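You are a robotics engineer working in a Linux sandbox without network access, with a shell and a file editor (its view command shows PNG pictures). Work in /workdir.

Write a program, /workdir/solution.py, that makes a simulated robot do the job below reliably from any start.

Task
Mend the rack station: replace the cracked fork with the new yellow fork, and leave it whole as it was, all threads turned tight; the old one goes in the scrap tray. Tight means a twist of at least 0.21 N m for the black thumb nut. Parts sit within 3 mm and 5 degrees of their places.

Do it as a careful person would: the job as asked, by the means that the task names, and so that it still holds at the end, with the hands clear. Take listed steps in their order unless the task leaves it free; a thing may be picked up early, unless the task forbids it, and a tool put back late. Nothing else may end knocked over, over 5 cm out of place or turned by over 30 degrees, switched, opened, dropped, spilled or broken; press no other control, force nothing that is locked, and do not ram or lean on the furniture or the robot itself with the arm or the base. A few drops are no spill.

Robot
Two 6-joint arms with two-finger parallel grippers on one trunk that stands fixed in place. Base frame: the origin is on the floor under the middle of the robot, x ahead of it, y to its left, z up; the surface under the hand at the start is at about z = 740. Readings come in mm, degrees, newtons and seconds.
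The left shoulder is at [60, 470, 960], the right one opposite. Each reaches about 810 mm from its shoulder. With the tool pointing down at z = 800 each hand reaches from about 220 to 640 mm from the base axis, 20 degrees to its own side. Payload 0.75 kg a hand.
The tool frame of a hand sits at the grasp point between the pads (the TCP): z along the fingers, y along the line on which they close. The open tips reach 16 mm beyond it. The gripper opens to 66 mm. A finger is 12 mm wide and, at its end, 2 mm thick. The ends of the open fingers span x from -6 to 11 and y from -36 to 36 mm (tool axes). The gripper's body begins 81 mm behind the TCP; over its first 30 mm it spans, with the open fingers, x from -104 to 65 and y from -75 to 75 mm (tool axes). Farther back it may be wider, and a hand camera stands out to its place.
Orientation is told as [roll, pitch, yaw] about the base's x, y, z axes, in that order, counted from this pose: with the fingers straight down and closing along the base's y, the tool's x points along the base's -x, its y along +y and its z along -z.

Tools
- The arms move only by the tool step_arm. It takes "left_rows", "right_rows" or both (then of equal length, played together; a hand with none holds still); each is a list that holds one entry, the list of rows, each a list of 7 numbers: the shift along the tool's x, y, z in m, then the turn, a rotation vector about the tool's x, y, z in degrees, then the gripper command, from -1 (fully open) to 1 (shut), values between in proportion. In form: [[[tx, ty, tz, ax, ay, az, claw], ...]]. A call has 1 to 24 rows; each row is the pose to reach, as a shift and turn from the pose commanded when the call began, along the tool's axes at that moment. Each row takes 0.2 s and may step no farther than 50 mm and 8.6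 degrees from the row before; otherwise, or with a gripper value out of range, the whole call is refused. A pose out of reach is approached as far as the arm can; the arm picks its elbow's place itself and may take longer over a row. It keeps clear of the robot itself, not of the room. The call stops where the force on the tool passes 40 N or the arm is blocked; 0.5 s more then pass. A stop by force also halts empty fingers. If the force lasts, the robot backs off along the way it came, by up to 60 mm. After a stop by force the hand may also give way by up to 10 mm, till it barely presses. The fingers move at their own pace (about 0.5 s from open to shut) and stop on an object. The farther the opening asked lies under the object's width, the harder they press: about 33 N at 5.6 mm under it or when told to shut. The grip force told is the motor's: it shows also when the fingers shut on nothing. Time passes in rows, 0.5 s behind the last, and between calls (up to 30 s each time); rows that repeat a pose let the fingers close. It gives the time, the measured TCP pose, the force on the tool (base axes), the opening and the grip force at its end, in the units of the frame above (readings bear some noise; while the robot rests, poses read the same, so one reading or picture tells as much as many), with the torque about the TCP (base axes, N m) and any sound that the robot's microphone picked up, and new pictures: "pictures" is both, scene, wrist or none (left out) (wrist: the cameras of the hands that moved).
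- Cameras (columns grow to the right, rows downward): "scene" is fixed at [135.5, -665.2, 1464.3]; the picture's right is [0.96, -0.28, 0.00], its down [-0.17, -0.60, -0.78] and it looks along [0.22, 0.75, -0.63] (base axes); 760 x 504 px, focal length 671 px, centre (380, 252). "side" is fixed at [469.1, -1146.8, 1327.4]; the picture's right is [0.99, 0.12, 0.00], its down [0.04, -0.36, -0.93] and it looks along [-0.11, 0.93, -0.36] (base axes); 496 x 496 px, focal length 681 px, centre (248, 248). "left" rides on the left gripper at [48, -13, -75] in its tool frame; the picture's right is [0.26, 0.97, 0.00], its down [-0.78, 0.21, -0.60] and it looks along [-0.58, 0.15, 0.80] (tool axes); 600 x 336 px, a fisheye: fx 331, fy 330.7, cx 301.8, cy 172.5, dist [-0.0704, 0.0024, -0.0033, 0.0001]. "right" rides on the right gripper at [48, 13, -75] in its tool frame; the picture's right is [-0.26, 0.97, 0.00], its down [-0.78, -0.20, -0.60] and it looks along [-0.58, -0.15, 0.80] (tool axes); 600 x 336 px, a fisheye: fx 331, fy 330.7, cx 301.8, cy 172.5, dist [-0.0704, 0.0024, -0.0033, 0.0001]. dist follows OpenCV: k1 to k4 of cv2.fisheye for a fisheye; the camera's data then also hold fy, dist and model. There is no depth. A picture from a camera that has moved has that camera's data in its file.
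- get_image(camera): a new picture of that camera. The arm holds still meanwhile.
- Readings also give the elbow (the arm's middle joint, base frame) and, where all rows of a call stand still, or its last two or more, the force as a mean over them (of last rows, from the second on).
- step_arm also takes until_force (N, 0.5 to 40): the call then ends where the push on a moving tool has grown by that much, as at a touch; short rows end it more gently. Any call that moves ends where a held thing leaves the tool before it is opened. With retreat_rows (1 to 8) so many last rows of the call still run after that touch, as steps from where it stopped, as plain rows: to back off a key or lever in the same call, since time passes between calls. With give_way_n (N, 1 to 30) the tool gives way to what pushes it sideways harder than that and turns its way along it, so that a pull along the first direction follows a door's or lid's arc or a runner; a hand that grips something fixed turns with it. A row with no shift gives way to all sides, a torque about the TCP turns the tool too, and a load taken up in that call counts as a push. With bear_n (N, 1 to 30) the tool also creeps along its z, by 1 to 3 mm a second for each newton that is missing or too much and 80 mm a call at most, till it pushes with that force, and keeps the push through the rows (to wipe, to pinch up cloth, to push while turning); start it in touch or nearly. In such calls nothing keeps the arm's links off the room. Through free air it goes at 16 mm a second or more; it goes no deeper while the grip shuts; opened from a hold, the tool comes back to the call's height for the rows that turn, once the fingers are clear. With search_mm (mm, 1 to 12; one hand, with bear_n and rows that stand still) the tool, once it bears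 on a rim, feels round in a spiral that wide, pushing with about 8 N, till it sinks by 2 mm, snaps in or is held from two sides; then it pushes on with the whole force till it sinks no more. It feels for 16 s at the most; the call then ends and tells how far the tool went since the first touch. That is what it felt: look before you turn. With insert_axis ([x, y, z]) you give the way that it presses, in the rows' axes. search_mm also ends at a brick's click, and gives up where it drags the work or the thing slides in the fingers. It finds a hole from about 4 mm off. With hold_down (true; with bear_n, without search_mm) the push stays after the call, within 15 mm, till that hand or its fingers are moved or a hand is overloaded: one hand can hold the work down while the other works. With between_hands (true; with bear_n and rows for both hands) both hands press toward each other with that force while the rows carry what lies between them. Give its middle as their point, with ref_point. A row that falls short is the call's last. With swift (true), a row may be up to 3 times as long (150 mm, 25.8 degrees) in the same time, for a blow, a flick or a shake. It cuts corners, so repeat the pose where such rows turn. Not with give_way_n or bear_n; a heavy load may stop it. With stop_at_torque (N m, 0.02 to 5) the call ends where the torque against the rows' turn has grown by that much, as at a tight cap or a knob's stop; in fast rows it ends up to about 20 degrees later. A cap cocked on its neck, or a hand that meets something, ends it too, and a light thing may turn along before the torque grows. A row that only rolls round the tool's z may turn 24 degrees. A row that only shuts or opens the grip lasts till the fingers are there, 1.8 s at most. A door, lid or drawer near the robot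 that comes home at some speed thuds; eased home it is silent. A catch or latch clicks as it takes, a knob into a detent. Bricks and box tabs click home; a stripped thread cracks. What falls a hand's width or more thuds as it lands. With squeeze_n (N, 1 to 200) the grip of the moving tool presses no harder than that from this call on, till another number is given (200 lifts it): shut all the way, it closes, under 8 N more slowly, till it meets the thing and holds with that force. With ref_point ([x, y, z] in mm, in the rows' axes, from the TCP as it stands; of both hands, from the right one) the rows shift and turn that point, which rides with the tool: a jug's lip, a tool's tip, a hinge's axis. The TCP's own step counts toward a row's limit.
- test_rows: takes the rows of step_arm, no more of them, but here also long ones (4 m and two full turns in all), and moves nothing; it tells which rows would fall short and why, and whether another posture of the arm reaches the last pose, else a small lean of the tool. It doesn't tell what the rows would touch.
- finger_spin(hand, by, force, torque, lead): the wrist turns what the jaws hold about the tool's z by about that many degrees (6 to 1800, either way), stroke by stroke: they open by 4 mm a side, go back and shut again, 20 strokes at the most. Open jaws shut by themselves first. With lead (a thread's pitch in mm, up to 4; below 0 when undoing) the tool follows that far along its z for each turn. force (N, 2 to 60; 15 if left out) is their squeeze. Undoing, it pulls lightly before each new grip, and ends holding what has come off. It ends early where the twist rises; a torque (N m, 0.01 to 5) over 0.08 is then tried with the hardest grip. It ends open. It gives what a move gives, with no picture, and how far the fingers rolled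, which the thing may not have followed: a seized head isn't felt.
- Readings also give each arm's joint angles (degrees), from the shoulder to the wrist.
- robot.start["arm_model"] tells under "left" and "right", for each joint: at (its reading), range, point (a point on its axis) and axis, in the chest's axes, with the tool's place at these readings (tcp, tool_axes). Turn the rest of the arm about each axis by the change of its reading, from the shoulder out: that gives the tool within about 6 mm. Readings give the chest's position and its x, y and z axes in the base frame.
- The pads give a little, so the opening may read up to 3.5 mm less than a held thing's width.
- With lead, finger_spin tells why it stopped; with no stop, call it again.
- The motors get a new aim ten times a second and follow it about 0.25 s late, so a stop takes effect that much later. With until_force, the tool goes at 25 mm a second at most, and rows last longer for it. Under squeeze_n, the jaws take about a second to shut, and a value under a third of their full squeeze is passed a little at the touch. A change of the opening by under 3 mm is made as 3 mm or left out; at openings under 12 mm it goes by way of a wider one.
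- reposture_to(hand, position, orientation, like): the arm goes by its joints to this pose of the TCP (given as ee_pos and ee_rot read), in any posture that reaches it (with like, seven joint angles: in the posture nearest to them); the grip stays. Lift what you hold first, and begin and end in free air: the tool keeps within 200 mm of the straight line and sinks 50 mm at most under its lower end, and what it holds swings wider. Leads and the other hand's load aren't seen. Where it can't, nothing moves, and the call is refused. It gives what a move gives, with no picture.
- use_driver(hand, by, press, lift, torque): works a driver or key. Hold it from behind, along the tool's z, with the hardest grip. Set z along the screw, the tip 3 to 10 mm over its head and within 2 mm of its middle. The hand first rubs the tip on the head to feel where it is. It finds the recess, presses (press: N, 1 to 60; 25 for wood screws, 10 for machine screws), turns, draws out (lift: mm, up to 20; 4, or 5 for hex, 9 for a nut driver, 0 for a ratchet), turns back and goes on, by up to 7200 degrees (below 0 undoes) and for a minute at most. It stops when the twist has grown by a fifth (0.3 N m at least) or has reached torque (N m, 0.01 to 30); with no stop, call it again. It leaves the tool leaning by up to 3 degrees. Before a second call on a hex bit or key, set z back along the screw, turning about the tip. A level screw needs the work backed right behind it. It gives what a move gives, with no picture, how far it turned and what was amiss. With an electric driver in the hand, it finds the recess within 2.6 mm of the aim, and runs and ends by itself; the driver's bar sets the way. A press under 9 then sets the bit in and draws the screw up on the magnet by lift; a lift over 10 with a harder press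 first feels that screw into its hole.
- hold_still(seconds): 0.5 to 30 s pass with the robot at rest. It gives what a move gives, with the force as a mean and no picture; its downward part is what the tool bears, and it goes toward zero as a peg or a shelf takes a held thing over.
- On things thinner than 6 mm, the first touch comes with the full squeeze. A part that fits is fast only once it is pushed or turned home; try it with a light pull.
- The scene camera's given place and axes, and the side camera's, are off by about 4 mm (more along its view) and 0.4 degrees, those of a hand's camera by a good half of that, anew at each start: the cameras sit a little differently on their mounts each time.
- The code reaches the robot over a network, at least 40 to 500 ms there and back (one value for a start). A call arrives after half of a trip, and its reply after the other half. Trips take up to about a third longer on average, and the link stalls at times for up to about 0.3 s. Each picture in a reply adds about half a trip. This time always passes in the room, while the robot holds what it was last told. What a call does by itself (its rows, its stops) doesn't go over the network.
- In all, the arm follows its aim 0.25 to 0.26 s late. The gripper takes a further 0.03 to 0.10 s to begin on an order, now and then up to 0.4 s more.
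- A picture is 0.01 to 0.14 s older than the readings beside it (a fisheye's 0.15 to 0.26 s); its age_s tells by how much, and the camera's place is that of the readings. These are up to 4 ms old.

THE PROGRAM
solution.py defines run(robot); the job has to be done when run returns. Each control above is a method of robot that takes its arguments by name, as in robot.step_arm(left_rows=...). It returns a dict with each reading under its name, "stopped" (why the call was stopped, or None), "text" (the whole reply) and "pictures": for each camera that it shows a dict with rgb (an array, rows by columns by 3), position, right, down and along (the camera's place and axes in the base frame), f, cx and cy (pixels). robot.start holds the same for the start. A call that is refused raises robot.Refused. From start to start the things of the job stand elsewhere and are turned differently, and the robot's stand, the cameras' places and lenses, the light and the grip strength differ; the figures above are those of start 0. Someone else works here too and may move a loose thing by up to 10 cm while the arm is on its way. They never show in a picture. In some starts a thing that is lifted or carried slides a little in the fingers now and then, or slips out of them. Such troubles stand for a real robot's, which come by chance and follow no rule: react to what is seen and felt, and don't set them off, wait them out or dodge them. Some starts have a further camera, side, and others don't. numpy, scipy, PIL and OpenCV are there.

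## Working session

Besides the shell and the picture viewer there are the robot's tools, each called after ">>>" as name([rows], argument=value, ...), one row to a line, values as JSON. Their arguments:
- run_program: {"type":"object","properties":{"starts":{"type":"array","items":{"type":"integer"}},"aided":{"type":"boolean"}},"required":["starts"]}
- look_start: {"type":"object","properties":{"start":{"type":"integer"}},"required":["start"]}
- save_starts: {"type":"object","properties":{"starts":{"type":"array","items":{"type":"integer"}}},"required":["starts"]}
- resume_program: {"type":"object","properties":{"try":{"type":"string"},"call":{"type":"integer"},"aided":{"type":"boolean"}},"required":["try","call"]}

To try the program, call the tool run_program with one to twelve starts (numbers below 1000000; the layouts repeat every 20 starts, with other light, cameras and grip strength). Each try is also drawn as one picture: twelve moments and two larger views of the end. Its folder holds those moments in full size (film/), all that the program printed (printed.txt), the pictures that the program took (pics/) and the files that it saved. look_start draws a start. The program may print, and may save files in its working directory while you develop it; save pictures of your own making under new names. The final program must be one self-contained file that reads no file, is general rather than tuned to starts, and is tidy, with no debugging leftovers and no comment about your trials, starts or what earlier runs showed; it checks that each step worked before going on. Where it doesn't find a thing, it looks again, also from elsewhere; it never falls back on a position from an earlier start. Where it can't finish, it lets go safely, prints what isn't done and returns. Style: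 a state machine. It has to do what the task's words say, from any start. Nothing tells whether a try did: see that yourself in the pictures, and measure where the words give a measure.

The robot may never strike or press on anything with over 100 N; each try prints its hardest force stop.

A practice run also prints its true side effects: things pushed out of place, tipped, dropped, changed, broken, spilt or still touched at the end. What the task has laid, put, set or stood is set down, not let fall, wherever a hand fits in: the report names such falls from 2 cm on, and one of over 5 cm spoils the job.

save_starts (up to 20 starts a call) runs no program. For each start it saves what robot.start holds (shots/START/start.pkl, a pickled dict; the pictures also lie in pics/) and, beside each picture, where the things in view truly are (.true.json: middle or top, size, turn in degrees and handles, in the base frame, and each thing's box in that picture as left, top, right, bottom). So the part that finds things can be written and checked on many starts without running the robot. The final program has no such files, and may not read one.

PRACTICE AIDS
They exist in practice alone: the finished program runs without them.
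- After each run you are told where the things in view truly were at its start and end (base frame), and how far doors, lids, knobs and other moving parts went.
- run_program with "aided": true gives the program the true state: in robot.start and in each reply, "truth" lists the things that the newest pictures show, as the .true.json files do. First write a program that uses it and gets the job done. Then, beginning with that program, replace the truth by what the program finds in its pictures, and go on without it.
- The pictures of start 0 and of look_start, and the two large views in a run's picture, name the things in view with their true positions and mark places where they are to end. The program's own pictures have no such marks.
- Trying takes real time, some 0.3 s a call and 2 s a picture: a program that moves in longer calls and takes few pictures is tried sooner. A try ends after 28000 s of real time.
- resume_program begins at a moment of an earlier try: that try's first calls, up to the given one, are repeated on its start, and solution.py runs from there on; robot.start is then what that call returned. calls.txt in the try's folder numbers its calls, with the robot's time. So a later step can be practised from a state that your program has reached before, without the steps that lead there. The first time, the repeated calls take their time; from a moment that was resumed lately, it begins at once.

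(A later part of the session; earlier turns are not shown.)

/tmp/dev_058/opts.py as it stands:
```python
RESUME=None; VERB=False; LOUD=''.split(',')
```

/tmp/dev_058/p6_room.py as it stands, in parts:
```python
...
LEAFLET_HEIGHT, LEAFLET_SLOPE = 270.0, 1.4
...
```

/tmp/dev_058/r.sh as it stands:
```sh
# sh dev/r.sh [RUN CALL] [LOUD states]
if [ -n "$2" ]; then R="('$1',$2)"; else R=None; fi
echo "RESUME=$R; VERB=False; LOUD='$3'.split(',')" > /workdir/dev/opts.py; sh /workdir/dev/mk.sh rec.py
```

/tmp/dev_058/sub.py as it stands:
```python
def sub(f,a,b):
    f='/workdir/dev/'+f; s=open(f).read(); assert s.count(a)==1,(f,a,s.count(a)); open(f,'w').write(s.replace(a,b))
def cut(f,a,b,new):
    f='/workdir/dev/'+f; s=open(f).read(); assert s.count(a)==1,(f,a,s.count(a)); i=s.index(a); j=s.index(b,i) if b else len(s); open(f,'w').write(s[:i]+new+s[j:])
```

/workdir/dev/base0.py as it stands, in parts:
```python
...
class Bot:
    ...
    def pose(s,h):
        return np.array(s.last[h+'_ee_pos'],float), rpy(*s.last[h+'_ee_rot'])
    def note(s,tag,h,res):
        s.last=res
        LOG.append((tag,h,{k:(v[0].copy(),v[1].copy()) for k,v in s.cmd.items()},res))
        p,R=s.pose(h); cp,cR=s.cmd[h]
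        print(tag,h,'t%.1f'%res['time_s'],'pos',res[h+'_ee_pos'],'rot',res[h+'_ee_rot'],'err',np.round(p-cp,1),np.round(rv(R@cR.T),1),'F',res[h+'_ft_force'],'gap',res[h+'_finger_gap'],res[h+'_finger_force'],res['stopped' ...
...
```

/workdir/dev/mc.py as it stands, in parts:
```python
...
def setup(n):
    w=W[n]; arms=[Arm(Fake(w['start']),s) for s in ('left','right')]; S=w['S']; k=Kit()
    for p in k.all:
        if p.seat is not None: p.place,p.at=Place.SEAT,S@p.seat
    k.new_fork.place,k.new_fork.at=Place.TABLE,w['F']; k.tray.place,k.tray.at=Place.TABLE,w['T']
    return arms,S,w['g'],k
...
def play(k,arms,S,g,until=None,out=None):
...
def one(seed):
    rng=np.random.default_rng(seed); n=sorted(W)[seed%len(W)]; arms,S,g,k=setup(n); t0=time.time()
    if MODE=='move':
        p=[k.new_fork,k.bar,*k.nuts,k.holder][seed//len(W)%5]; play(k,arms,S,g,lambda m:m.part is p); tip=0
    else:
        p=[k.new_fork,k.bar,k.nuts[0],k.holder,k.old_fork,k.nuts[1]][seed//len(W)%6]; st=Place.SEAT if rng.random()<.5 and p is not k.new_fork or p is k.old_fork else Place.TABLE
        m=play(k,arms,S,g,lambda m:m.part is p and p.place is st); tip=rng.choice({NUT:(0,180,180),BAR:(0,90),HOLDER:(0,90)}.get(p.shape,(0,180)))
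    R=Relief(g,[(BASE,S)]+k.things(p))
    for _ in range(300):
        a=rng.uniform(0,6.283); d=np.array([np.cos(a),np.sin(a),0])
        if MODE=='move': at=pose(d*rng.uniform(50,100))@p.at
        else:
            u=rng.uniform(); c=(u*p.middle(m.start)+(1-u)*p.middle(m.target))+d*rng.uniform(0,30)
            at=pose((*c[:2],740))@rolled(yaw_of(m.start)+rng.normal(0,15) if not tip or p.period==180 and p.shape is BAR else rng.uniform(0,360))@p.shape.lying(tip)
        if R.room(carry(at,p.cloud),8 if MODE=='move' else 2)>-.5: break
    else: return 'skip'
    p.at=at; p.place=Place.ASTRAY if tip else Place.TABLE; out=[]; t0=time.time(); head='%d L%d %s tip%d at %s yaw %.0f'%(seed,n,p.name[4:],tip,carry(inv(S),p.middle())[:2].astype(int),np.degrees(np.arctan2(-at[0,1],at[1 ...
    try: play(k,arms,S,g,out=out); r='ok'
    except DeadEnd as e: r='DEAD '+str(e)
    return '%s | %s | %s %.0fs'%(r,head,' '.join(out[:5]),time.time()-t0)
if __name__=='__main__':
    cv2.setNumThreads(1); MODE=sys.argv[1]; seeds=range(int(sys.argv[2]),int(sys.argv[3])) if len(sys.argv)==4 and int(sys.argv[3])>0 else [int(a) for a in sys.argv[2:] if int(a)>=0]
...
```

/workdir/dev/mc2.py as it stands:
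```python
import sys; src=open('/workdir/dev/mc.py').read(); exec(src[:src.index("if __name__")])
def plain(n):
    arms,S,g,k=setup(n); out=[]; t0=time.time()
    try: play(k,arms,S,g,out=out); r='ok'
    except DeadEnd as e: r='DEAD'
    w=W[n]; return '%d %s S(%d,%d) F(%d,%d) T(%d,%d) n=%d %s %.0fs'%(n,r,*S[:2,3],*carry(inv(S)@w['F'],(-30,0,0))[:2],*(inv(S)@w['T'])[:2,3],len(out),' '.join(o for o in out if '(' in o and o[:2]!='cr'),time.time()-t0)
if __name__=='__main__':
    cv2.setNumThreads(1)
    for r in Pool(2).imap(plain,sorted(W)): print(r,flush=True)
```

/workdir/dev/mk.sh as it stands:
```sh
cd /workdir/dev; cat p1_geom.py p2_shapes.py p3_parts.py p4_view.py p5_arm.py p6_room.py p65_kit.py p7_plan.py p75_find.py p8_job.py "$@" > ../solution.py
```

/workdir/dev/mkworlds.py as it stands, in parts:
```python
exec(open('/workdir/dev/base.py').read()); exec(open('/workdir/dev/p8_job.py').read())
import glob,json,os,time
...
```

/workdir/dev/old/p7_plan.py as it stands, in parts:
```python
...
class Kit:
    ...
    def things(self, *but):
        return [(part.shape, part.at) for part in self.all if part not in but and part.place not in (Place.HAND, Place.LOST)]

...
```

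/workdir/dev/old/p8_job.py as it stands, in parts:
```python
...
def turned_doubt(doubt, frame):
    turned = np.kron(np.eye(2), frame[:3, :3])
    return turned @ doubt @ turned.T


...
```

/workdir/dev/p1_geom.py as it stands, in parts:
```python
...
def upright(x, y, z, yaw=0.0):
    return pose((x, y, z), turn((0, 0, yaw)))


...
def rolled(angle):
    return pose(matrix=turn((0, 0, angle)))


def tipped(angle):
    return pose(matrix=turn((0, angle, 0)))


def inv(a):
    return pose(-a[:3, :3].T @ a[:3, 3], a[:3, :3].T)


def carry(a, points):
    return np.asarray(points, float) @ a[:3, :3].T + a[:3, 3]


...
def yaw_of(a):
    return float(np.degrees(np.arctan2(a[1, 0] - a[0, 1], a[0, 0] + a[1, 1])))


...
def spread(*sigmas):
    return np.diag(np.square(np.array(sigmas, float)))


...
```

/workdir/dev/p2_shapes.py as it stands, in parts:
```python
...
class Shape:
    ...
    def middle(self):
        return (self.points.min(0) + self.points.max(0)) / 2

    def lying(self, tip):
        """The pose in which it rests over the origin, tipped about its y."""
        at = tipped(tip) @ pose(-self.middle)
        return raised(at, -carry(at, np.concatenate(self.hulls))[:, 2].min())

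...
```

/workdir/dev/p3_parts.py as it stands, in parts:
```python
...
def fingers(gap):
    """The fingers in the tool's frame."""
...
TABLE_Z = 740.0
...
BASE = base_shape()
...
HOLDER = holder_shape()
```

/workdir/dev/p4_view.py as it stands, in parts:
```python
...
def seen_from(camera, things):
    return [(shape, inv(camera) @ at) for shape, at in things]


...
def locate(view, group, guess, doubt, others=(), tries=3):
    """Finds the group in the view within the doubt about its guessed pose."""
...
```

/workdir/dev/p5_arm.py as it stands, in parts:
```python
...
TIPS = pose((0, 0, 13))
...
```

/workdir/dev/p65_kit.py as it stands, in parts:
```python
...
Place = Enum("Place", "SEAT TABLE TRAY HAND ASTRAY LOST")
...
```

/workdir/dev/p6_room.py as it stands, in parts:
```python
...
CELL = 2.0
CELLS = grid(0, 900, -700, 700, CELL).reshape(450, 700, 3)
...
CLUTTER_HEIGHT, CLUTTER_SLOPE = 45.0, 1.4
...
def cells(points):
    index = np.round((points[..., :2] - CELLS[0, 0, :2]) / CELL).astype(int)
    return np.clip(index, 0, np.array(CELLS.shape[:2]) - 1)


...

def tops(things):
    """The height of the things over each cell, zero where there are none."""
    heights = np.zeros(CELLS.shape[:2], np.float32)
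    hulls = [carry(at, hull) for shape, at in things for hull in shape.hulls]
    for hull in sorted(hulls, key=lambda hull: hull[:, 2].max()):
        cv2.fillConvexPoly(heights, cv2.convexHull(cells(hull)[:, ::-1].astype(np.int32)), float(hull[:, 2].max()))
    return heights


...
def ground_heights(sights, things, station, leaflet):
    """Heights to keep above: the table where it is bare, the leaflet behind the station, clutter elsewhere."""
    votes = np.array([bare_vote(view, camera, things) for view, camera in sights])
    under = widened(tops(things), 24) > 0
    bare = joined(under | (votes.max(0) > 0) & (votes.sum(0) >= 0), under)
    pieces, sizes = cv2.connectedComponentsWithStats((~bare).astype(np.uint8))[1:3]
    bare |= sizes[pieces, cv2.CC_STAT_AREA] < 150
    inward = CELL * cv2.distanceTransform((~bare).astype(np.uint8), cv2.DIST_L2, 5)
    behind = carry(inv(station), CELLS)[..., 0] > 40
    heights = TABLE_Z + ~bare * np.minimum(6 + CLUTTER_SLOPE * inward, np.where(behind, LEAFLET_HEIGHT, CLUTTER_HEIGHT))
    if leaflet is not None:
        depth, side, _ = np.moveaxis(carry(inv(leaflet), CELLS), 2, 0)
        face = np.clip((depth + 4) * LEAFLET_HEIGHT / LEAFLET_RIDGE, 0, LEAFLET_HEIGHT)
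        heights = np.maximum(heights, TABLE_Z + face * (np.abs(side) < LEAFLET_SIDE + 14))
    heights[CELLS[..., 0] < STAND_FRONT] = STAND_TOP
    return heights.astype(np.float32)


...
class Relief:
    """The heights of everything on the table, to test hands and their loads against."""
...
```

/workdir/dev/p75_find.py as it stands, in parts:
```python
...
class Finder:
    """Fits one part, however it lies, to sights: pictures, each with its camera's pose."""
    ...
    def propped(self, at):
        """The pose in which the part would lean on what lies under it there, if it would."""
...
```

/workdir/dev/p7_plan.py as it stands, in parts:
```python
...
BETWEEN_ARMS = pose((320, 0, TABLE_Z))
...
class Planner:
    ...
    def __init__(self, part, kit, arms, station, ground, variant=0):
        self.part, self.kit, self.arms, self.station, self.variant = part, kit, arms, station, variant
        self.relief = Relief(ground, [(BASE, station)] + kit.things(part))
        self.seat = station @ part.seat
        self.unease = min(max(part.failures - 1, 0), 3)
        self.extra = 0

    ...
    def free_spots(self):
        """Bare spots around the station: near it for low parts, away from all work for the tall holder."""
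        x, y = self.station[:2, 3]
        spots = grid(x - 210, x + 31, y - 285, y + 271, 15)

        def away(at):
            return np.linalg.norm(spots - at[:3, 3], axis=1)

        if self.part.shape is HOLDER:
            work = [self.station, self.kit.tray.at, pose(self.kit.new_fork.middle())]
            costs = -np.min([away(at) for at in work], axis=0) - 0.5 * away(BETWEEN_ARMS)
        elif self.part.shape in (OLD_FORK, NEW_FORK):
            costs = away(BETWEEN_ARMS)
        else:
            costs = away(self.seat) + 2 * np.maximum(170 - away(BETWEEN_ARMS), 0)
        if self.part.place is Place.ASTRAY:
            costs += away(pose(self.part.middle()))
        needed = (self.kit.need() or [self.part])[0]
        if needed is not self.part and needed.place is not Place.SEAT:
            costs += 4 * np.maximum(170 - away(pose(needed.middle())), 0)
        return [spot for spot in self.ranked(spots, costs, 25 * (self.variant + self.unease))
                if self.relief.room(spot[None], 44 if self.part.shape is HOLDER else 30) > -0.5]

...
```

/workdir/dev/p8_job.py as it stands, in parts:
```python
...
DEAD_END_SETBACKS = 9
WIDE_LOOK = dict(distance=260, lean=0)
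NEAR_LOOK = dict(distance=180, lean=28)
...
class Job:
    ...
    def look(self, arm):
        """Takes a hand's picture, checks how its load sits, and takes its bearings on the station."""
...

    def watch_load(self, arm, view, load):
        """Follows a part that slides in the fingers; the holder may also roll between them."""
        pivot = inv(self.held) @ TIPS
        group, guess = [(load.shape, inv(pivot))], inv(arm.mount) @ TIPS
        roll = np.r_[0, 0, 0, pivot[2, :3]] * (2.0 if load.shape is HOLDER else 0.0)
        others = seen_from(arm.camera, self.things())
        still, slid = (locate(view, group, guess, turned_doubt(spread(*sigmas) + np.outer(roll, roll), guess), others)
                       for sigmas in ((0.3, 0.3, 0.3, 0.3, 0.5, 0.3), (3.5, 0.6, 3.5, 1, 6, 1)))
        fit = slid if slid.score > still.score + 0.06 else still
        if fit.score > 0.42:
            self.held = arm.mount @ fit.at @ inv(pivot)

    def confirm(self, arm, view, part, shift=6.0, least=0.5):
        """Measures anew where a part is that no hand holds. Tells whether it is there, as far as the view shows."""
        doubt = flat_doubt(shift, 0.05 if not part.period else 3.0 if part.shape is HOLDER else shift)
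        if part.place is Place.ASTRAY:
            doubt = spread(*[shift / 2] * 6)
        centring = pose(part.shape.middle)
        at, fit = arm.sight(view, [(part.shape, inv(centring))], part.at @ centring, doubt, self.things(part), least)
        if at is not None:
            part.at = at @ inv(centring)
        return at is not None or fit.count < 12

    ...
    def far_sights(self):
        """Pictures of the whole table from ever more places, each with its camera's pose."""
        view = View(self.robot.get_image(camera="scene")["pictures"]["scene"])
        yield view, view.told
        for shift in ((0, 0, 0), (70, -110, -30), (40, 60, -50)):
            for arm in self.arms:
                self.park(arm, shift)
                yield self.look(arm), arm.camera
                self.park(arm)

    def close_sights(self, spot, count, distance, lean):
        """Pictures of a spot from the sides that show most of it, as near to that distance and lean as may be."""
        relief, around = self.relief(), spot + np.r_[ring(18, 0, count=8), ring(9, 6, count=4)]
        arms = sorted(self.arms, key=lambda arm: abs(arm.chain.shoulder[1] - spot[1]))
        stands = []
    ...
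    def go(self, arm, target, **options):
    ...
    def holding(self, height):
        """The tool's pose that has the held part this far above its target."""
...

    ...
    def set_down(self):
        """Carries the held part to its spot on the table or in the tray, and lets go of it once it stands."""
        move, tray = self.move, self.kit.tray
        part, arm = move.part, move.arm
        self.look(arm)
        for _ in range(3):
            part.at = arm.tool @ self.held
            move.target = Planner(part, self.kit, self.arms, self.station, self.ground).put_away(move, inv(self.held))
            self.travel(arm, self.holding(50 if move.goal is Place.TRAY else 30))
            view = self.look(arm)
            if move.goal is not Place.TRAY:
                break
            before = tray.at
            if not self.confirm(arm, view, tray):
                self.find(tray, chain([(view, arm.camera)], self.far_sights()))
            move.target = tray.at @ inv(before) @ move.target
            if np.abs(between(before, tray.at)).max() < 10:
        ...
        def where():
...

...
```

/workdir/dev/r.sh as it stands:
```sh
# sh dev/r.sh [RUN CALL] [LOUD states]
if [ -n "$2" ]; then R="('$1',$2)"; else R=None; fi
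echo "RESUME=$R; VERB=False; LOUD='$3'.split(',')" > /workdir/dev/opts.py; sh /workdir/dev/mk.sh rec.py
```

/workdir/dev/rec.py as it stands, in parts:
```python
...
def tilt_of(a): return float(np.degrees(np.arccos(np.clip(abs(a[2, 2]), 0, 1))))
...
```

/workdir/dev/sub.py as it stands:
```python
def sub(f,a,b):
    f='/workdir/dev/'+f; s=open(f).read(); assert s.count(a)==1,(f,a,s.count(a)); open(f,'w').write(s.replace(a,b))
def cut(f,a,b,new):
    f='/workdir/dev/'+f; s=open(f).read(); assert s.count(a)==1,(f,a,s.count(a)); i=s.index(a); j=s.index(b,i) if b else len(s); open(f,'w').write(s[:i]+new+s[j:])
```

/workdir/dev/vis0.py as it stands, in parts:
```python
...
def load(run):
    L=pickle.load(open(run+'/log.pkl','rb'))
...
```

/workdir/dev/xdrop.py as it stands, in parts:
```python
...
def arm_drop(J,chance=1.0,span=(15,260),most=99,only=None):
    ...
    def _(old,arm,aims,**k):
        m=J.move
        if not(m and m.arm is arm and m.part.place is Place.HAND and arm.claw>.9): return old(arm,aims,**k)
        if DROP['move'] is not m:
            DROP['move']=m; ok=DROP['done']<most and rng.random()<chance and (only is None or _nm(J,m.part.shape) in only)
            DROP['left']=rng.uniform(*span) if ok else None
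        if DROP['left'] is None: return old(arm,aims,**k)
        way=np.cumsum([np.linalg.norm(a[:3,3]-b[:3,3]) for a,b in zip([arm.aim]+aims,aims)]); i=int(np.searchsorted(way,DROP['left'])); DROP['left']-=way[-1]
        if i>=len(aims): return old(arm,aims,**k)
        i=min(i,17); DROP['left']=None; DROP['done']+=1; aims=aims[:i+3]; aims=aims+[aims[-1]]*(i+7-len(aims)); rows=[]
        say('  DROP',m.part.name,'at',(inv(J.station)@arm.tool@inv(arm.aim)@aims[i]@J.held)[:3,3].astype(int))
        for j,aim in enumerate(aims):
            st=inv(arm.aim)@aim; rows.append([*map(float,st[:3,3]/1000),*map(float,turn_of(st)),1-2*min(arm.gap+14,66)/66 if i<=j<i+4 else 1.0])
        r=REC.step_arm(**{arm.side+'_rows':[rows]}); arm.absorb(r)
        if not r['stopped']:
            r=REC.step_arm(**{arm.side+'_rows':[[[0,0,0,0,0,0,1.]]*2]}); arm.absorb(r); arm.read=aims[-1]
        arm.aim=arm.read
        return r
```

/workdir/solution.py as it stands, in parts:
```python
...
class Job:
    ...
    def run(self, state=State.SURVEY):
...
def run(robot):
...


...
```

```bash
cd /workdir && cp -r dev /tmp/dev_076 2>/dev/null; python - <<'E'
import sys; sys.path.insert(0,'dev')
from sub import *
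sub('p7_plan.py','''        self.relief = Relief(ground, [(BASE, station)] + kit.things(part))
''','''        self.ground, self.relief = ground, Relief(ground, [(BASE, station)] + kit.things(part))
''')
sub('p7_plan.py','''            costs = -np.min([away(at) for at in work], axis=0) - 0.5 * away(BETWEEN_ARMS)
''','''            costs = -np.min([away(at) for at in work], axis=0) - 0.5 * away(BETWEEN_ARMS)
            costs -= 2.5 * np.minimum(depth_in(self.ground <= TABLE_Z)[tuple(cells(spots).T)], 105)
''')
sub('p7_plan.py','''near it for low parts, away from all work for the tall holder."""''','''near it for low parts, away from work and edges for the tall holder."""''')
sub('p6_room.py','''def tops(things):''','''def depth_in(region):
    """How far each cell lies inside the region."""
    return CELL * cv2.distanceTransform(region.astype(np.uint8), cv2.DIST_L2, 5)


def tops(things):''')
sub('p6_room.py','''    inward = CELL * cv2.distanceTransform((~bare).astype(np.uint8), cv2.DIST_L2, 5)
    behind = carry(inv(station), CELLS)[..., 0] > 40
    heights = TABLE_Z + ~bare * np.minimum(6 + CLUTTER_SLOPE * inward, np.where(behind, LEAFLET_HEIGHT, CLUTTER_HEIGHT))
''','''    tallest = np.where(carry(inv(station), CELLS)[..., 0] > 40, LEAFLET_HEIGHT, CLUTTER_HEIGHT)
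    heights = TABLE_Z + ~bare * np.minimum(6 + CLUTTER_SLOPE * depth_in(~bare), tallest)
''')
E
time python dev/mc2.py
```

```text
0 ok S(452,-11) F(-120,108) T(-15,-200) n=10 toL(-59,210) riR(-150,-164) leL(30,179) clL(-119,255) 7s
1 ok S(460,-14) F(-91,133) T(-15,-199) n=10 toL(-13,225) riR(-150,-164) leL(-133,195) clR(-120,-89) 6s
2 ok S(452,41) F(-163,-97) T(-15,-199) n=10 toL(-45,209) riR(-149,-210) leL(-75,104) clL(0,149) 7s
3 ok S(462,-59) F(-96,144) T(-15,-200) n=11 toR(-120,-89) riR(-150,-194) leR(-180,-29) clL(0,179) yeL(-149,60) 9s
4 ok S(406,-3) F(-49,205) T(-15,-199) n=10 toR(-75,-89) riR(-134,75) leL(30,149) clL(-119,150) 7s
5 ok S(446,-57) F(-107,90) T(-15,-199) n=10 toR(-151,-284) riR(-90,-89) leR(-150,-119) clL(1,179) 5s
6 ok S(460,88) F(-37,201) T(-14,-199) n=11 toL(-135,89) riL(29,150) leL(-120,194) clL(-149,-255) 10s
7 ok S(453,-69) F(-57,186) T(-104,-41) n=11 toR(-121,-284) riR(0,-149) leR(-60,-179) clR(-151,-194) yeL(-134,105) 6s
8 ok S(406,-114) F(-6,152) T(-15,-200) n=11 toR(-150,-284) riR(-90,-89) leR(-135,-44) clL(0,254) yeL(-89,120) 7s
9 ok S(408,-17) F(-44,152) T(-14,-199) n=10 toR(-150,-284) riR(-135,-104) leL(0,224) clL(-149,45) 4s
10 ok S(451,-54) F(-54,160) T(-15,-199) n=10 toR(-167,-283) riR(-90,-89) leR(-151,-118) clL(-57,240) 7s
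11 ok S(402,-64) F(10,184) T(-15,-200) n=10 toL(-118,225) riR(-90,-89) leR(-74,120) clR(-135,-104) 7s
12 ok S(403,88) F(-87,227) T(-15,-200) n=11 toL(-14,135) riL(-104,90) leL(-119,150) clL(16,209) 11s
13 ok S(412,-12) F(-72,208) T(-14,-199) n=10 toR(-150,-269) riR(-135,-104) leL(15,149) clL(0,239) 5s
14 ok S(495,-119) F(-75,228) T(-15,-200) n=11 toR(-150,-284) riR(-90,-89) leR(-135,-44) clR(-14,135) yeL(-134,75) 8s
15 ok S(456,89) F(-8,183) T(-15,-200) n=11 toL(-135,44) riL(-90,134) leL(-105,194) clL(-45,269) 12s
16 ok S(447,37) F(-107,187) T(-15,-200) n=10 toL(-1,239) riR(-74,-90) leL(-45,119) clL(-135,89) 6s
17 ok S(406,28) F(-93,148) T(-15,-200) n=10 toL(-16,224) riR(-134,-105) leL(-106,254) clL(28,180) 5s
18 ok S(462,-51) F(-111,125) T(-15,-200) n=10 toR(-149,-285) riR(-89,-90) leR(-149,-120) clL(0,149) 6s
19 ok S(460,43) F(-162,2) T(-15,-199) n=10 toL(-75,224) riR(-149,-210) leL(-45,119) clL(-105,119) 6s
real	1m19.019s
user	2m30.680s
sys	0m1.837s
```

```bash
cd /workdir && python - <<'E'
import sys; sys.path.insert(0,'dev')
from sub import *
sub('p7_plan.py','''            costs -= 2.5 * np.minimum(depth_in(self.ground <= TABLE_Z)[tuple(cells(spots).T)], 105)
''','''            inland = depth_in(self.ground <= TABLE_Z)[tuple(cells(spots).T)]
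            costs -= 2 * np.minimum(inland, 95) + 3 * np.minimum(away(self.station), 220)
''')
E
time python dev/mc2.py | cut -c1-130
```

```text
0 ok S(452,-11) F(-120,108) T(-15,-200) n=10 toL(-59,225) riR(-150,-164) leL(0,149) clR(-120,-89) 6s
1 ok S(460,-14) F(-91,133) T(-15,-199) n=10 toL(31,254) riR(-150,-164) leL(15,134) clL(-43,225) 6s
2 ok S(452,41) F(-163,-97) T(-15,-199) n=10 toL(-45,224) riR(-149,-210) leL(-60,104) clL(14,180) 5s
3 ok S(462,-59) F(-96,144) T(-15,-200) n=11 toL(30,254) riR(-90,-89) leR(-150,-119) clL(-74,225) yeL(-149,60) 6s
4 ok S(406,-3) F(-49,205) T(-15,-199) n=10 toR(-134,135) riR(-135,-104) leL(30,149) clL(-59,105) 5s
5 ok S(446,-57) F(-107,90) T(-15,-199) n=10 toR(-151,-284) riR(-90,-89) leR(-150,-119) clL(1,179) 4s
6 ok S(460,88) F(-37,201) T(-14,-199) n=11 toR(-164,-285) riL(-90,89) leL(29,150) clL(-150,89) 7s
7 ok S(453,-69) F(-57,186) T(-104,-41) n=11 toR(-136,-284) riR(0,-149) leR(-60,-179) clR(-151,-194) yeL(-134,105) 5s
8 ok S(406,-114) F(-6,152) T(-15,-200) n=11 toR(-150,-284) riR(-90,-89) leR(-135,-44) clL(0,254) yeL(-89,120) 6s
9 ok S(408,-17) F(-44,152) T(-14,-199) n=10 toR(-150,-284) riR(-135,-104) leL(0,224) clL(-149,45) 4s
10 ok S(451,-54) F(-54,160) T(-15,-199) n=10 toR(-167,-283) riR(-90,-89) leR(-151,-118) clL(-57,240) 5s
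11 ok S(402,-64) F(10,184) T(-15,-200) n=10 toL(-148,255) riR(-90,-89) leR(-134,135) clL(-73,240) 8s
12 ok S(403,88) F(-87,227) T(-15,-200) n=11 toL(31,254) riL(-89,90) leL(-29,135) clR(-136,-284) 9s
13 ok S(412,-12) F(-72,208) T(-14,-199) n=10 toR(-165,-284) riR(-135,-104) leL(15,149) clL(0,239) 4s
14 ok S(495,-119) F(-75,228) T(-15,-200) n=11 toR(-150,-284) riR(-90,-89) leR(-135,-44) clR(-14,135) yeL(-134,75) 6s
15 ok S(456,89) F(-8,183) T(-15,-200) n=12 toL(-75,239) riL(-90,89) leL(-105,149) clL(-150,59) yeL(-134,-90) 9s
16 ok S(447,37) F(-107,187) T(-15,-200) n=10 toL(28,255) riR(-74,-90) leL(-45,119) clL(-135,89) 3s
17 ok S(406,28) F(-93,148) T(-15,-200) n=10 toL(28,255) riR(-134,-105) leL(0,149) clL(-61,239) 3s
18 ok S(462,-51) F(-111,125) T(-15,-200) n=10 toR(-149,-285) riR(-89,-90) leR(-149,-120) clL(0,149) 4s
19 ok S(460,43) F(-162,2) T(-15,-199) n=10 toL(-75,224) riR(-149,-210) leL(-45,119) clL(-105,119) 5s
real	1m3.773s
user	2m0.295s
sys	0m1.561s
```

```bash
cd /workdir && python - <<'E'
import sys; sys.path.insert(0,'dev')
from sub import *
cut('p8_job.py','    def watch_load(self','    def confirm(self','''    def watch_load(self, arm, view, load):
        """Follows a part that slides in the fingers. The holder may also roll between them, and a stray part swing."""
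        pivot = inv(self.held) @ TIPS
        group, guess = [(load.shape, inv(pivot))], inv(arm.mount) @ TIPS
        roll = np.r_[0, 0, 0, pivot[2, :3]] * (2.0 if load.shape is HOLDER else 0.0)
        others = seen_from(arm.camera, self.things())

        def fit_near(at, doubt):
            return locate(view, group, at, turned_doubt(doubt + np.outer(roll, roll), at), others)

        fit = fit_near(guess, HELD_FAST)
        for swing in (0,) if self.move.lay is None else (0, -18, 18):
            other = fit_near(guess @ tipped(swing), HELD_LOOSELY)
            if other.score > fit.score + (0.12 if swing else 0.06):
                fit = other
        if fit.score > 0.42:
            self.held = arm.mount @ fit.at @ inv(pivot)

''')
sub('p8_job.py','''WIDE_LOOK = dict(''','''HELD_FAST = spread(0.3, 0.3, 0.3, 0.3, 0.5, 0.3)
HELD_LOOSELY = spread(3.5, 0.6, 3.5, 1, 6, 1)
WIDE_LOOK = dict(''')
sub('p8_job.py','''        self.look(arm)
        for _ in range(3):
            part.at = arm.tool @ self.held
''','''        self.look(arm)
        if part.shape is HOLDER and move.lay is None:
            at = arm.tool @ self.held
            self.go(arm, upright(*at[:3, 3], yaw_of(at)) @ inv(self.held), pace=4.0)
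        for _ in range(3):
            part.at = arm.tool @ self.held
''')
sub('p8_job.py','self.holding(50 if move.goal is Place.TRAY else 30)','self.holding(50 if move.goal is Place.TRAY else 18)')
E
cat > dev/rim.py <<'E'
# planner check: a fork that leans on the tray's rim
import sys; src=open('/workdir/dev/mc.py').read(); exec(src[:src.index("if __name__")])
def one(seed):
    rng=np.random.default_rng(seed); n=seed%20; arms,S,g,k=setup(n); p=k.old_fork
    m=play(k,arms,S,g,lambda m:m.part is p); F=Finder(p,k,S)
    for _ in range(500):
        u=rng.uniform(.3,1); c=u*p.middle(m.target)+(1-u)*p.middle(m.start)+rng.normal(0,12,3)
        at=pose((*c[:2],740))@rolled(rng.uniform(0,360) if seed%2 else yaw_of(m.target)+rng.normal(0,20))@p.shape.lying(rng.choice((0,0,180)))
        at=list(F.propped(at))
        if at and p.middle(at[0])[2]<775 and 8<tilt_of(at[0])<32: break
    else: return 'skip'
    F.note(at[0]); out=[]; t0=time.time(); head='%d L%d %s tip %.0f at %s'%(seed,n,p.place.name,np.degrees(np.arccos(p.at[2,2])),carry(inv(S),p.middle()).astype(int))
    try: play(k,arms,S,g,out=out); r='ok'
    except DeadEnd as e: r='DEAD '+str(e)
    return '%s | %s | %s %.0fs'%(r,head,' '.join(out[:3]),time.time()-t0)
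if __name__=='__main__':
    cv2.setNumThreads(1)
    for r in Pool(2).imap(one,range(int(sys.argv[1]),int(sys.argv[2]))): print(r,flush=True)
E
timeout 560 python dev/rim.py 0 30
```

```text
ok | 0 L0 ASTRAY tip 149 at [ -10 -153   28] | crR(-19,-200)/180 yeL clR 3s
ok | 1 L1 ASTRAY tip 160 at [ -12 -127   29] | crR(-19,-199)/180 yeL clL 2s
ok | 2 L2 ASTRAY tip 157 at [ -19 -166   22] | crR(-19,-199)/180 yeL clL 3s
ok | 3 L3 ASTRAY tip 25 at [ -25 -137   31] | crR(-19,-200)/0 yeL(-149,60) yeR 2s
ok | 4 L4 ASTRAY tip 25 at [ -21 -172   23] | crR(-18,-199)/0 yeL clL 2s
ok | 5 L5 ASTRAY tip 17 at [ -36 -175   23] | crR(-19,-199)/0 yeR clL 3s
ok | 6 L6 ASTRAY tip 157 at [-79 -91  17] | crR(-18,-199)/180 yeL clL 1s
ok | 7 L7 ASTRAY tip 17 at [-81 -31  22] | crR(-104,-38)/0 yeL(-134,105) yeR 2s
ok | 8 L8 ASTRAY tip 10 at [ -40 -122   29] | crR(-19,-200)/0 yeL(-89,120) yeR 3s
ok | 9 L9 ASTRAY tip 26 at [ -38 -164   24] | crR(-18,-199)/0 yeL clL 1s
ok | 10 L10 ASTRAY tip 27 at [ -11 -150   29] | crR(-18,-199)/0 yeL clL 2s
ok | 11 L11 ASTRAY tip 18 at [ -14 -133   30] | crR(-19,-199)/0 yeL clL 2s
ok | 12 L12 ASTRAY tip 14 at [-99 -82  19] | crR(-19,-200)/0 yeL clR 1s
ok | 13 L13 ASTRAY tip 156 at [ -56 -169   26] | crR(-18,-199)/180 yeL clL 2s
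ok | 14 L14 ASTRAY tip 18 at [ -14 -154   29] | crR(-19,-200)/0 yeL(-134,75) yeR 2s
ok | 15 L15 ASTRAY tip 14 at [-104  -89   19] | crR(-18,-200)/0 yeL(-134,-90) yeL 1s
ok | 16 L16 ASTRAY tip 17 at [ -14 -126   28] | crR(-19,-200)/0 yeL clL 1s
ok | 17 L17 ASTRAY tip 13 at [ -16 -184   23] | crR(-19,-200)/0 yeL clL 1s
ok | 18 L18 ASTRAY tip 29 at [ -14 -130   28] | crR(-135,44)/90 crR(-19,-200)/0 yeL 3s
ok | 19 L19 ASTRAY tip 159 at [ -27 -161   25] | crR(-19,-199)/180 yeL clL 2s
ok | 20 L0 ASTRAY tip 169 at [ -32 -110   24] | crR(-19,-200)/180 yeL clR 2s
ok | 21 L1 ASTRAY tip 12 at [  -2 -190   22] | crR(-19,-199)/0 yeL clL 1s
ok | 22 L2 ASTRAY tip 26 at [ -38 -126   26] | crR(-19,-199)/0 yeL clL 2s
ok | 23 L3 ASTRAY tip 16 at [ -18 -157   27] | crR(-19,-200)/0 yeL(-149,60) yeR 2s
ok | 24 L4 ASTRAY tip 25 at [ -20 -120   23] | crR(-19,-199)/0 yeL clL 3s
ok | 25 L5 ASTRAY tip 15 at [ -25 -171   24] | crR(-19,-199)/0 yeR clL 1s
ok | 26 L6 ASTRAY tip 171 at [-81 -84  10] | crR(-18,-199)/180 yeL clL 1s
ok | 27 L7 ASTRAY tip 25 at [-83 -17  23] | crR(-104,-38)/0 yeL(-134,105) yeR 2s
ok | 28 L8 ASTRAY tip 16 at [ -34 -177   23] | crR(-19,-200)/0 yeL(-89,120) yeR 2s
ok | 29 L9 ASTRAY tip 14 at [ -42 -173   24] | crR(-18,-199)/0 yeL clL 1s
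```

```bash
cd /workdir && python - <<'E'
import sys; sys.path.insert(0,'dev')
from sub import *
sub('xdrop.py',' and arm.claw>.9): return',' and arm.claw>-.5): return')
sub('xdrop.py','if i<=j<i+4 else 1.0])','if i<=j<i+4 else float(arm.claw)])')
sub('xdrop.py','[[[0,0,0,0,0,0,1.]]*2]','[[[0,0,0,0,0,0,float(arm.claw)]]*2]')
sub('xdrop.py',' and arm.claw>-.5): return','): return')
E
sh dev/r.sh; cat dev/xdrop.py >> dev/opts.py; cat >> dev/opts.py <<'E'
SEED=7
def EXP(J):
    arm_drop(J,chance=.3,span=(15,300),most=2); J.run()
E
python -c "import ast;ast.parse(open('solution.py').read())"
```

```text
(no output)
```

>>> run_program(starts=[40,42,44,46,48,51], aided=true)

```text
start 40: the program ran to its end; ended at 2563 s after 588 calls; force stops 0; side effects: none; picture: runs/077_start40/film.png
truly, at the start (base frame, mm): yellow fork middle [335.0, 98.0, 747.0], turned 46.0 degrees; clamp bar middle [455.0, -10.0, 830.0], turned -90.0 degrees; empty tool holder middle [395.0, -10.0, 831.0], turned -90.0 degrees; black thumb nut middle [455.0, 38.0, 845.0], turned -90.0 degrees; black thumb nut middle [455.0, -58.0, 845.0], turned -90.0 degrees; cracked fork middle [425.0, -10.0, 817.0], turned -90.0 degrees; fork scrap top [440.0, -210.0, 744.0], turned -90.0 degrees; rack station leaflet middle [637.0, -10.0, 873.0], turned -90.0 degrees; scrap tray middle [440.0, -210.0, 752.0], turned -90.0 degrees; flange disc middle [355.0, -380.0, 744.0], turned -90.0 degrees
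truly, at the end (base frame, mm): yellow fork middle [344.0, 131.0, 747.0], turned 15.0 degrees; clamp bar middle [456.0, 184.0, 746.0], turned -165.0 degrees; empty tool holder middle [255.0, 125.0, 761.0], turned -163.0 degrees; black thumb nut middle [456.0, 126.0, 749.0], turned -83.0 degrees; black thumb nut middle [307.0, -176.0, 749.0], turned -24.0 degrees; cracked fork middle [440.0, -208.0, 751.0], turned -88.0 degrees; fork scrap top [440.0, -210.0, 744.0], turned -90.0 degrees; flange disc middle [355.0, -380.0, 744.0], turned -90.0 degrees; flange disc middle [355.0, -470.0, 744.0], turned -90.0 degrees; long sanding strip middle [460.0, -380.0, 763.0], turned 0.0 degrees; long sanding strip middle [460.0, -418.0, 763.0], turned 0.0 degrees; slotted hub middle [345.0, -560.0, 758.0], turned -90.0 degrees; long sanding strip middle [460.0, -456.0, 763.0], turned 0.0 degrees; scrap tray middle [440.0, -210.0, 752.0], turned -90.0 degrees; long sanding strip middle [460.0, -494.0, 763.0], turned 0.0 degrees; long strip rack middle [460.0, -475.0, 747.0], turned -90.0 degrees
set_down: the tool holder has left the hand
set_down: the cracked fork has left the hand
search: the cracked fork is nowhere to be seen
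search: the cracked fork is nowhere to be seen
search: the cracked fork is nowhere to be seen
not done: the cracked fork is not in the scrap tray
not done: the yellow fork is not on its seat
not done: the clamp bar is not on its seat
not done: the left nut is not on its seat
not done: the right nut is not on its seat
not done: the tool holder is not on its seat
not done: the right nut is not tight
not done: the left nut is not tight

start 42: the program ran to its end; ended at 1513 s after 672 calls; force stops 0; side effects: none; picture: runs/077_start42/film.png
truly, at the start (base frame, mm): yellow fork middle [291.0, -58.0, 747.0], turned -166.0 degrees; clamp bar middle [455.0, 40.0, 830.0], turned -90.0 degrees; empty tool holder middle [395.0, 40.0, 831.0], turned -90.0 degrees; black thumb nut middle [455.0, 88.0, 845.0], turned -90.0 degrees; black thumb nut middle [455.0, -8.0, 845.0], turned -90.0 degrees; cracked fork middle [425.0, 40.0, 817.0], turned -90.0 degrees; fork scrap top [440.0, -160.0, 744.0], turned -90.0 degrees; rack station leaflet middle [638.0, 57.0, 873.0], turned -90.0 degrees; scrap tray middle [440.0, -160.0, 752.0], turned -90.0 degrees; flange disc middle [355.0, -330.0, 744.0], turned -90.0 degrees; long sanding strip middle [460.0, -330.0, 763.0], turned 0.0 degrees; long sanding strip middle [460.0, -368.0, 763.0], turned 0.0 degrees; flange disc middle [355.0, -420.0, 744.0], turned -90.0 degrees; long sanding strip middle [460.0, -406.0, 763.0], turned 0.0 degrees
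truly, at the end (base frame, mm): yellow fork middle [425.0, 40.0, 817.0], turned -90.0 degrees; clamp bar middle [456.0, 39.0, 830.0], turned -90.0 degrees; empty tool holder middle [306.0, 282.0, 802.0], turned -91.0 degrees; black thumb nut middle [455.0, 88.0, 848.0], turned -57.0 degrees; black thumb nut middle [416.0, -93.0, 754.0], turned -3.0 degrees; cracked fork middle [437.0, -162.0, 751.0], turned -90.0 degrees; fork scrap top [440.0, -164.0, 744.0], turned -90.0 degrees; flange disc middle [355.0, -330.0, 744.0], turned -90.0 degrees; flange disc middle [355.0, -420.0, 744.0], turned -90.0 degrees; slotted hub middle [345.0, -510.0, 758.0], turned -90.0 degrees; long sanding strip middle [460.0, -330.0, 763.0], turned 0.0 degrees; long sanding strip middle [460.0, -368.0, 763.0], turned 0.0 degrees; long sanding strip middle [460.0, -406.0, 763.0], turned 0.0 degrees; long sanding strip middle [460.0, -444.0, 763.0], turned 0.0 degrees; long strip rack middle [460.0, -425.0, 747.0], turned -90.0 degrees; long sanding strip middle [460.0, -482.0, 763.0], turned 0.0 degrees
lower_on: the clamp bar has left the hand
approach: the left nut is not where it was
lower_on: the right nut has left the hand
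choose: no hand can move the right nut
choose: no hand can move the right nut
choose: no hand can move the right nut
not done: the right nut is not on its seat
not done: the tool holder is not on its seat
not done: the right nut is not tight
not done: the left nut is not tight

start 44: the program ran to its end; ended at 3078 s after 1024 calls; force stops 0; side effects: none; picture: runs/077_start44/film.png
truly, at the start (base frame, mm): yellow fork middle [355.0, 196.0, 747.0], turned 100.0 degrees; clamp bar middle [405.0, -10.0, 830.0], turned -90.0 degrees; empty tool holder middle [345.0, -10.0, 831.0], turned -90.0 degrees; black thumb nut middle [405.0, 38.0, 845.0], turned -90.0 degrees; black thumb nut middle [405.0, -58.0, 845.0], turned -90.0 degrees; cracked fork middle [375.0, -10.0, 817.0], turned -90.0 degrees; fork scrap top [390.0, -210.0, 744.0], turned -90.0 degrees; scrap tray middle [390.0, -210.0, 752.0], turned -90.0 degrees; rack station leaflet middle [587.0, -10.0, 873.0], turned -90.0 degrees; flange disc middle [305.0, -380.0, 744.0], turned -90.0 degrees; long sanding strip middle [410.0, -380.0, 763.0], turned 0.0 degrees
truly, at the end (base frame, mm): yellow fork middle [375.0, -10.0, 817.0], turned -90.0 degrees; clamp bar middle [406.0, -9.0, 830.0], turned -90.0 degrees; empty tool holder middle [228.0, -117.0, 761.0], turned -5.0 degrees; black thumb nut middle [405.0, 38.0, 845.0], turned -25.0 degrees; black thumb nut middle [405.0, -58.0, 845.0], turned 152.0 degrees; cracked fork middle [385.0, -213.0, 751.0], turned -89.0 degrees; fork scrap top [390.0, -215.0, 744.0], turned -89.0 degrees; flange disc middle [305.0, -380.0, 744.0], turned -90.0 degrees; long sanding strip middle [410.0, -380.0, 763.0], turned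 0.0 degrees; flange disc middle [305.0, -470.0, 744.0], turned -90.0 degrees; long sanding strip middle [410.0, -418.0, 763.0], turned 0.0 degrees; long sanding strip middle [410.0, -456.0, 763.0], turned 0.0 degrees; scrap tray middle [390.0, -215.0, 752.0], turned -89.0 degrees; long sanding strip middle [410.0, -494.0, 763.0], turned 0.0 degrees; slotted hub middle [295.0, -560.0, 758.0], turned -90.0 degrees; long strip rack middle [410.0, -475.0, 747.0], turned -90.0 degrees
grasp: the tool holder has left the hand
set_down: the right nut has left the hand
search: the right nut is nowhere to be seen
search: the right nut is nowhere to be seen
set_down: the left nut has left the hand
approach: the clamp bar is not where it was
choose: no hand can move the tool holder
not done: the tool holder is not on its seat

start 46: the program ran to its end; ended at 1730 s after 774 calls; force stops 0; side effects: none; picture: runs/077_start46/film.png
truly, at the start (base frame, mm): yellow fork middle [417.0, 292.0, 747.0], turned -12.0 degrees; clamp bar middle [455.0, 90.0, 830.0], turned -90.0 degrees; empty tool holder middle [395.0, 90.0, 831.0], turned -90.0 degrees; black thumb nut middle [455.0, 138.0, 845.0], turned -90.0 degrees; black thumb nut middle [455.0, 42.0, 845.0], turned -90.0 degrees; cracked fork middle [425.0, 90.0, 817.0], turned -90.0 degrees; fork scrap top [440.0, -110.0, 744.0], turned -90.0 degrees; scrap tray middle [440.0, -110.0, 752.0], turned -90.0 degrees; flange disc middle [355.0, -280.0, 744.0], turned -90.0 degrees; long sanding strip middle [460.0, -280.0, 763.0], turned 0.0 degrees; long sanding strip middle [460.0, -318.0, 763.0], turned 0.0 degrees; rack station leaflet middle [637.0, 90.0, 873.0], turned -90.0 degrees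; long sanding strip middle [460.0, -356.0, 763.0], turned 0.0 degrees; flange disc middle [355.0, -370.0, 744.0], turned -90.0 degrees; long strip rack middle [460.0, -375.0, 747.0], turned -90.0 degrees; long sanding strip middle [460.0, -394.0, 763.0], turned 0.0 degrees
truly, at the end (base frame, mm): yellow fork middle [425.0, 90.0, 817.0], turned -90.0 degrees; clamp bar middle [455.0, 89.0, 830.0], turned -90.0 degrees; empty tool holder middle [396.0, 89.0, 831.0], turned -91.0 degrees; black thumb nut middle [455.0, 138.0, 845.0], turned -100.0 degrees; black thumb nut middle [455.0, 42.0, 845.0], turned -39.0 degrees; cracked fork middle [405.0, -83.0, 751.0], turned -89.0 degrees; fork scrap top [440.0, -110.0, 744.0], turned -90.0 degrees; flange disc middle [355.0, -370.0, 744.0], turned -90.0 degrees; flange disc middle [355.0, -280.0, 744.0], turned -90.0 degrees; slotted hub middle [345.0, -460.0, 758.0], turned -90.0 degrees; long sanding strip middle [460.0, -318.0, 763.0], turned 0.0 degrees; long sanding strip middle [460.0, -356.0, 763.0], turned 0.0 degrees; long sanding strip middle [460.0, -280.0, 763.0], turned 0.0 degrees; long sanding strip middle [460.0, -394.0, 763.0], turned 0.0 degrees; long strip rack middle [460.0, -375.0, 747.0], turned -90.0 degrees; long sanding strip middle [460.0, -432.0, 763.0], turned 0.0 degrees
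set_down: the cracked fork has left the hand

start 48: the program ran to its end; ended at 1746 s after 836 calls; force stops 0; side effects: none; picture: runs/077_start48/film.png
truly, at the start (base frame, mm): yellow fork middle [399.0, 42.0, 747.0], turned -124.0 degrees; clamp bar middle [405.0, -110.0, 830.0], turned -90.0 degrees; empty tool holder middle [345.0, -110.0, 831.0], turned -90.0 degrees; black thumb nut middle [405.0, -62.0, 845.0], turned -90.0 degrees; black thumb nut middle [405.0, -158.0, 845.0], turned -90.0 degrees; cracked fork middle [375.0, -110.0, 817.0], turned -90.0 degrees; fork scrap top [390.0, -310.0, 744.0], turned -90.0 degrees; scrap tray middle [390.0, -310.0, 752.0], turned -90.0 degrees; long sanding strip middle [410.0, -480.0, 763.0], turned 0.0 degrees; flange disc middle [305.0, -480.0, 744.0], turned -90.0 degrees; rack station leaflet middle [587.0, -110.0, 873.0], turned -90.0 degrees; long sanding strip middle [410.0, -518.0, 763.0], turned 0.0 degrees; long sanding strip middle [410.0, -556.0, 763.0], turned 0.0 degrees; flange disc middle [305.0, -570.0, 744.0], turned -90.0 degrees
truly, at the end (base frame, mm): yellow fork middle [375.0, -110.0, 817.0], turned -90.0 degrees; clamp bar middle [405.0, -111.0, 830.0], turned -90.0 degrees; empty tool holder middle [345.0, -110.0, 831.0], turned -90.0 degrees; black thumb nut middle [405.0, -62.0, 845.0], turned -52.0 degrees; black thumb nut middle [405.0, -158.0, 845.0], turned -83.0 degrees; cracked fork middle [387.0, -309.0, 751.0], turned -92.0 degrees; fork scrap top [391.0, -310.0, 744.0], turned -90.0 degrees; scrap tray middle [391.0, -310.0, 752.0], turned -90.0 degrees; flange disc middle [305.0, -480.0, 744.0], turned -90.0 degrees; long sanding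 strip middle [410.0, -480.0, 763.0], turned 0.0 degrees; long sanding strip middle [410.0, -518.0, 763.0], turned 0.0 degrees; flange disc middle [305.0, -570.0, 744.0], turned -90.0 degrees; long sanding strip middle [410.0, -556.0, 763.0], turned 0.0 degrees; long strip rack middle [410.0, -575.0, 747.0], turned -90.0 degrees; long sanding strip middle [410.0, -594.0, 763.0], turned 0.0 degrees; slotted hub middle [295.0, -660.0, 758.0], turned -90.0 degrees
set_down: the yellow fork has left the hand
lower_on: the clamp bar has left the hand

start 51: the program ran to its end; ended at 1675 s after 813 calls; force stops 0; side effects: none; picture: runs/077_start51/film.png
truly, at the start (base frame, mm): yellow fork middle [416.0, 124.0, 747.0], turned 19.0 degrees; clamp bar middle [405.0, -60.0, 830.0], turned -90.0 degrees; empty tool holder middle [345.0, -60.0, 831.0], turned -90.0 degrees; black thumb nut middle [405.0, -12.0, 845.0], turned -90.0 degrees; black thumb nut middle [405.0, -108.0, 845.0], turned -90.0 degrees; cracked fork middle [375.0, -60.0, 817.0], turned -90.0 degrees; fork scrap top [390.0, -260.0, 744.0], turned -90.0 degrees; scrap tray middle [390.0, -260.0, 752.0], turned -90.0 degrees; rack station leaflet middle [587.0, -60.0, 873.0], turned -90.0 degrees; long sanding strip middle [410.0, -430.0, 763.0], turned 0.0 degrees; flange disc middle [305.0, -430.0, 744.0], turned -90.0 degrees
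truly, at the end (base frame, mm): yellow fork middle [375.0, -60.0, 817.0], turned -90.0 degrees; clamp bar middle [405.0, -61.0, 830.0], turned -90.0 degrees; empty tool holder middle [346.0, -59.0, 831.0], turned -91.0 degrees; black thumb nut middle [405.0, -12.0, 845.0], turned 36.0 degrees; black thumb nut middle [405.0, -108.0, 845.0], turned -14.0 degrees; cracked fork middle [388.0, -262.0, 751.0], turned -91.0 degrees; fork scrap top [391.0, -262.0, 744.0], turned -90.0 degrees; flange disc middle [305.0, -430.0, 744.0], turned -90.0 degrees; scrap tray middle [391.0, -262.0, 752.0], turned -90.0 degrees; long sanding strip middle [410.0, -430.0, 763.0], turned 0.0 degrees; flange disc middle [305.0, -520.0, 744.0], turned -90.0 degrees; long sanding strip middle [410.0, -468.0, 763.0], turned 0.0 degrees; long sanding strip middle [410.0, -506.0, 763.0], turned 0.0 degrees; long sanding strip middle [410.0, -544.0, 763.0], turned 0.0 degrees; long strip rack middle [410.0, -525.0, 747.0], turned -90.0 degrees; slotted hub middle [295.0, -610.0, 758.0], turned -90.0 degrees
set_down: the left nut has left the hand
set_down: the clamp bar has left the hand
approach: the left nut is not where it was
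```

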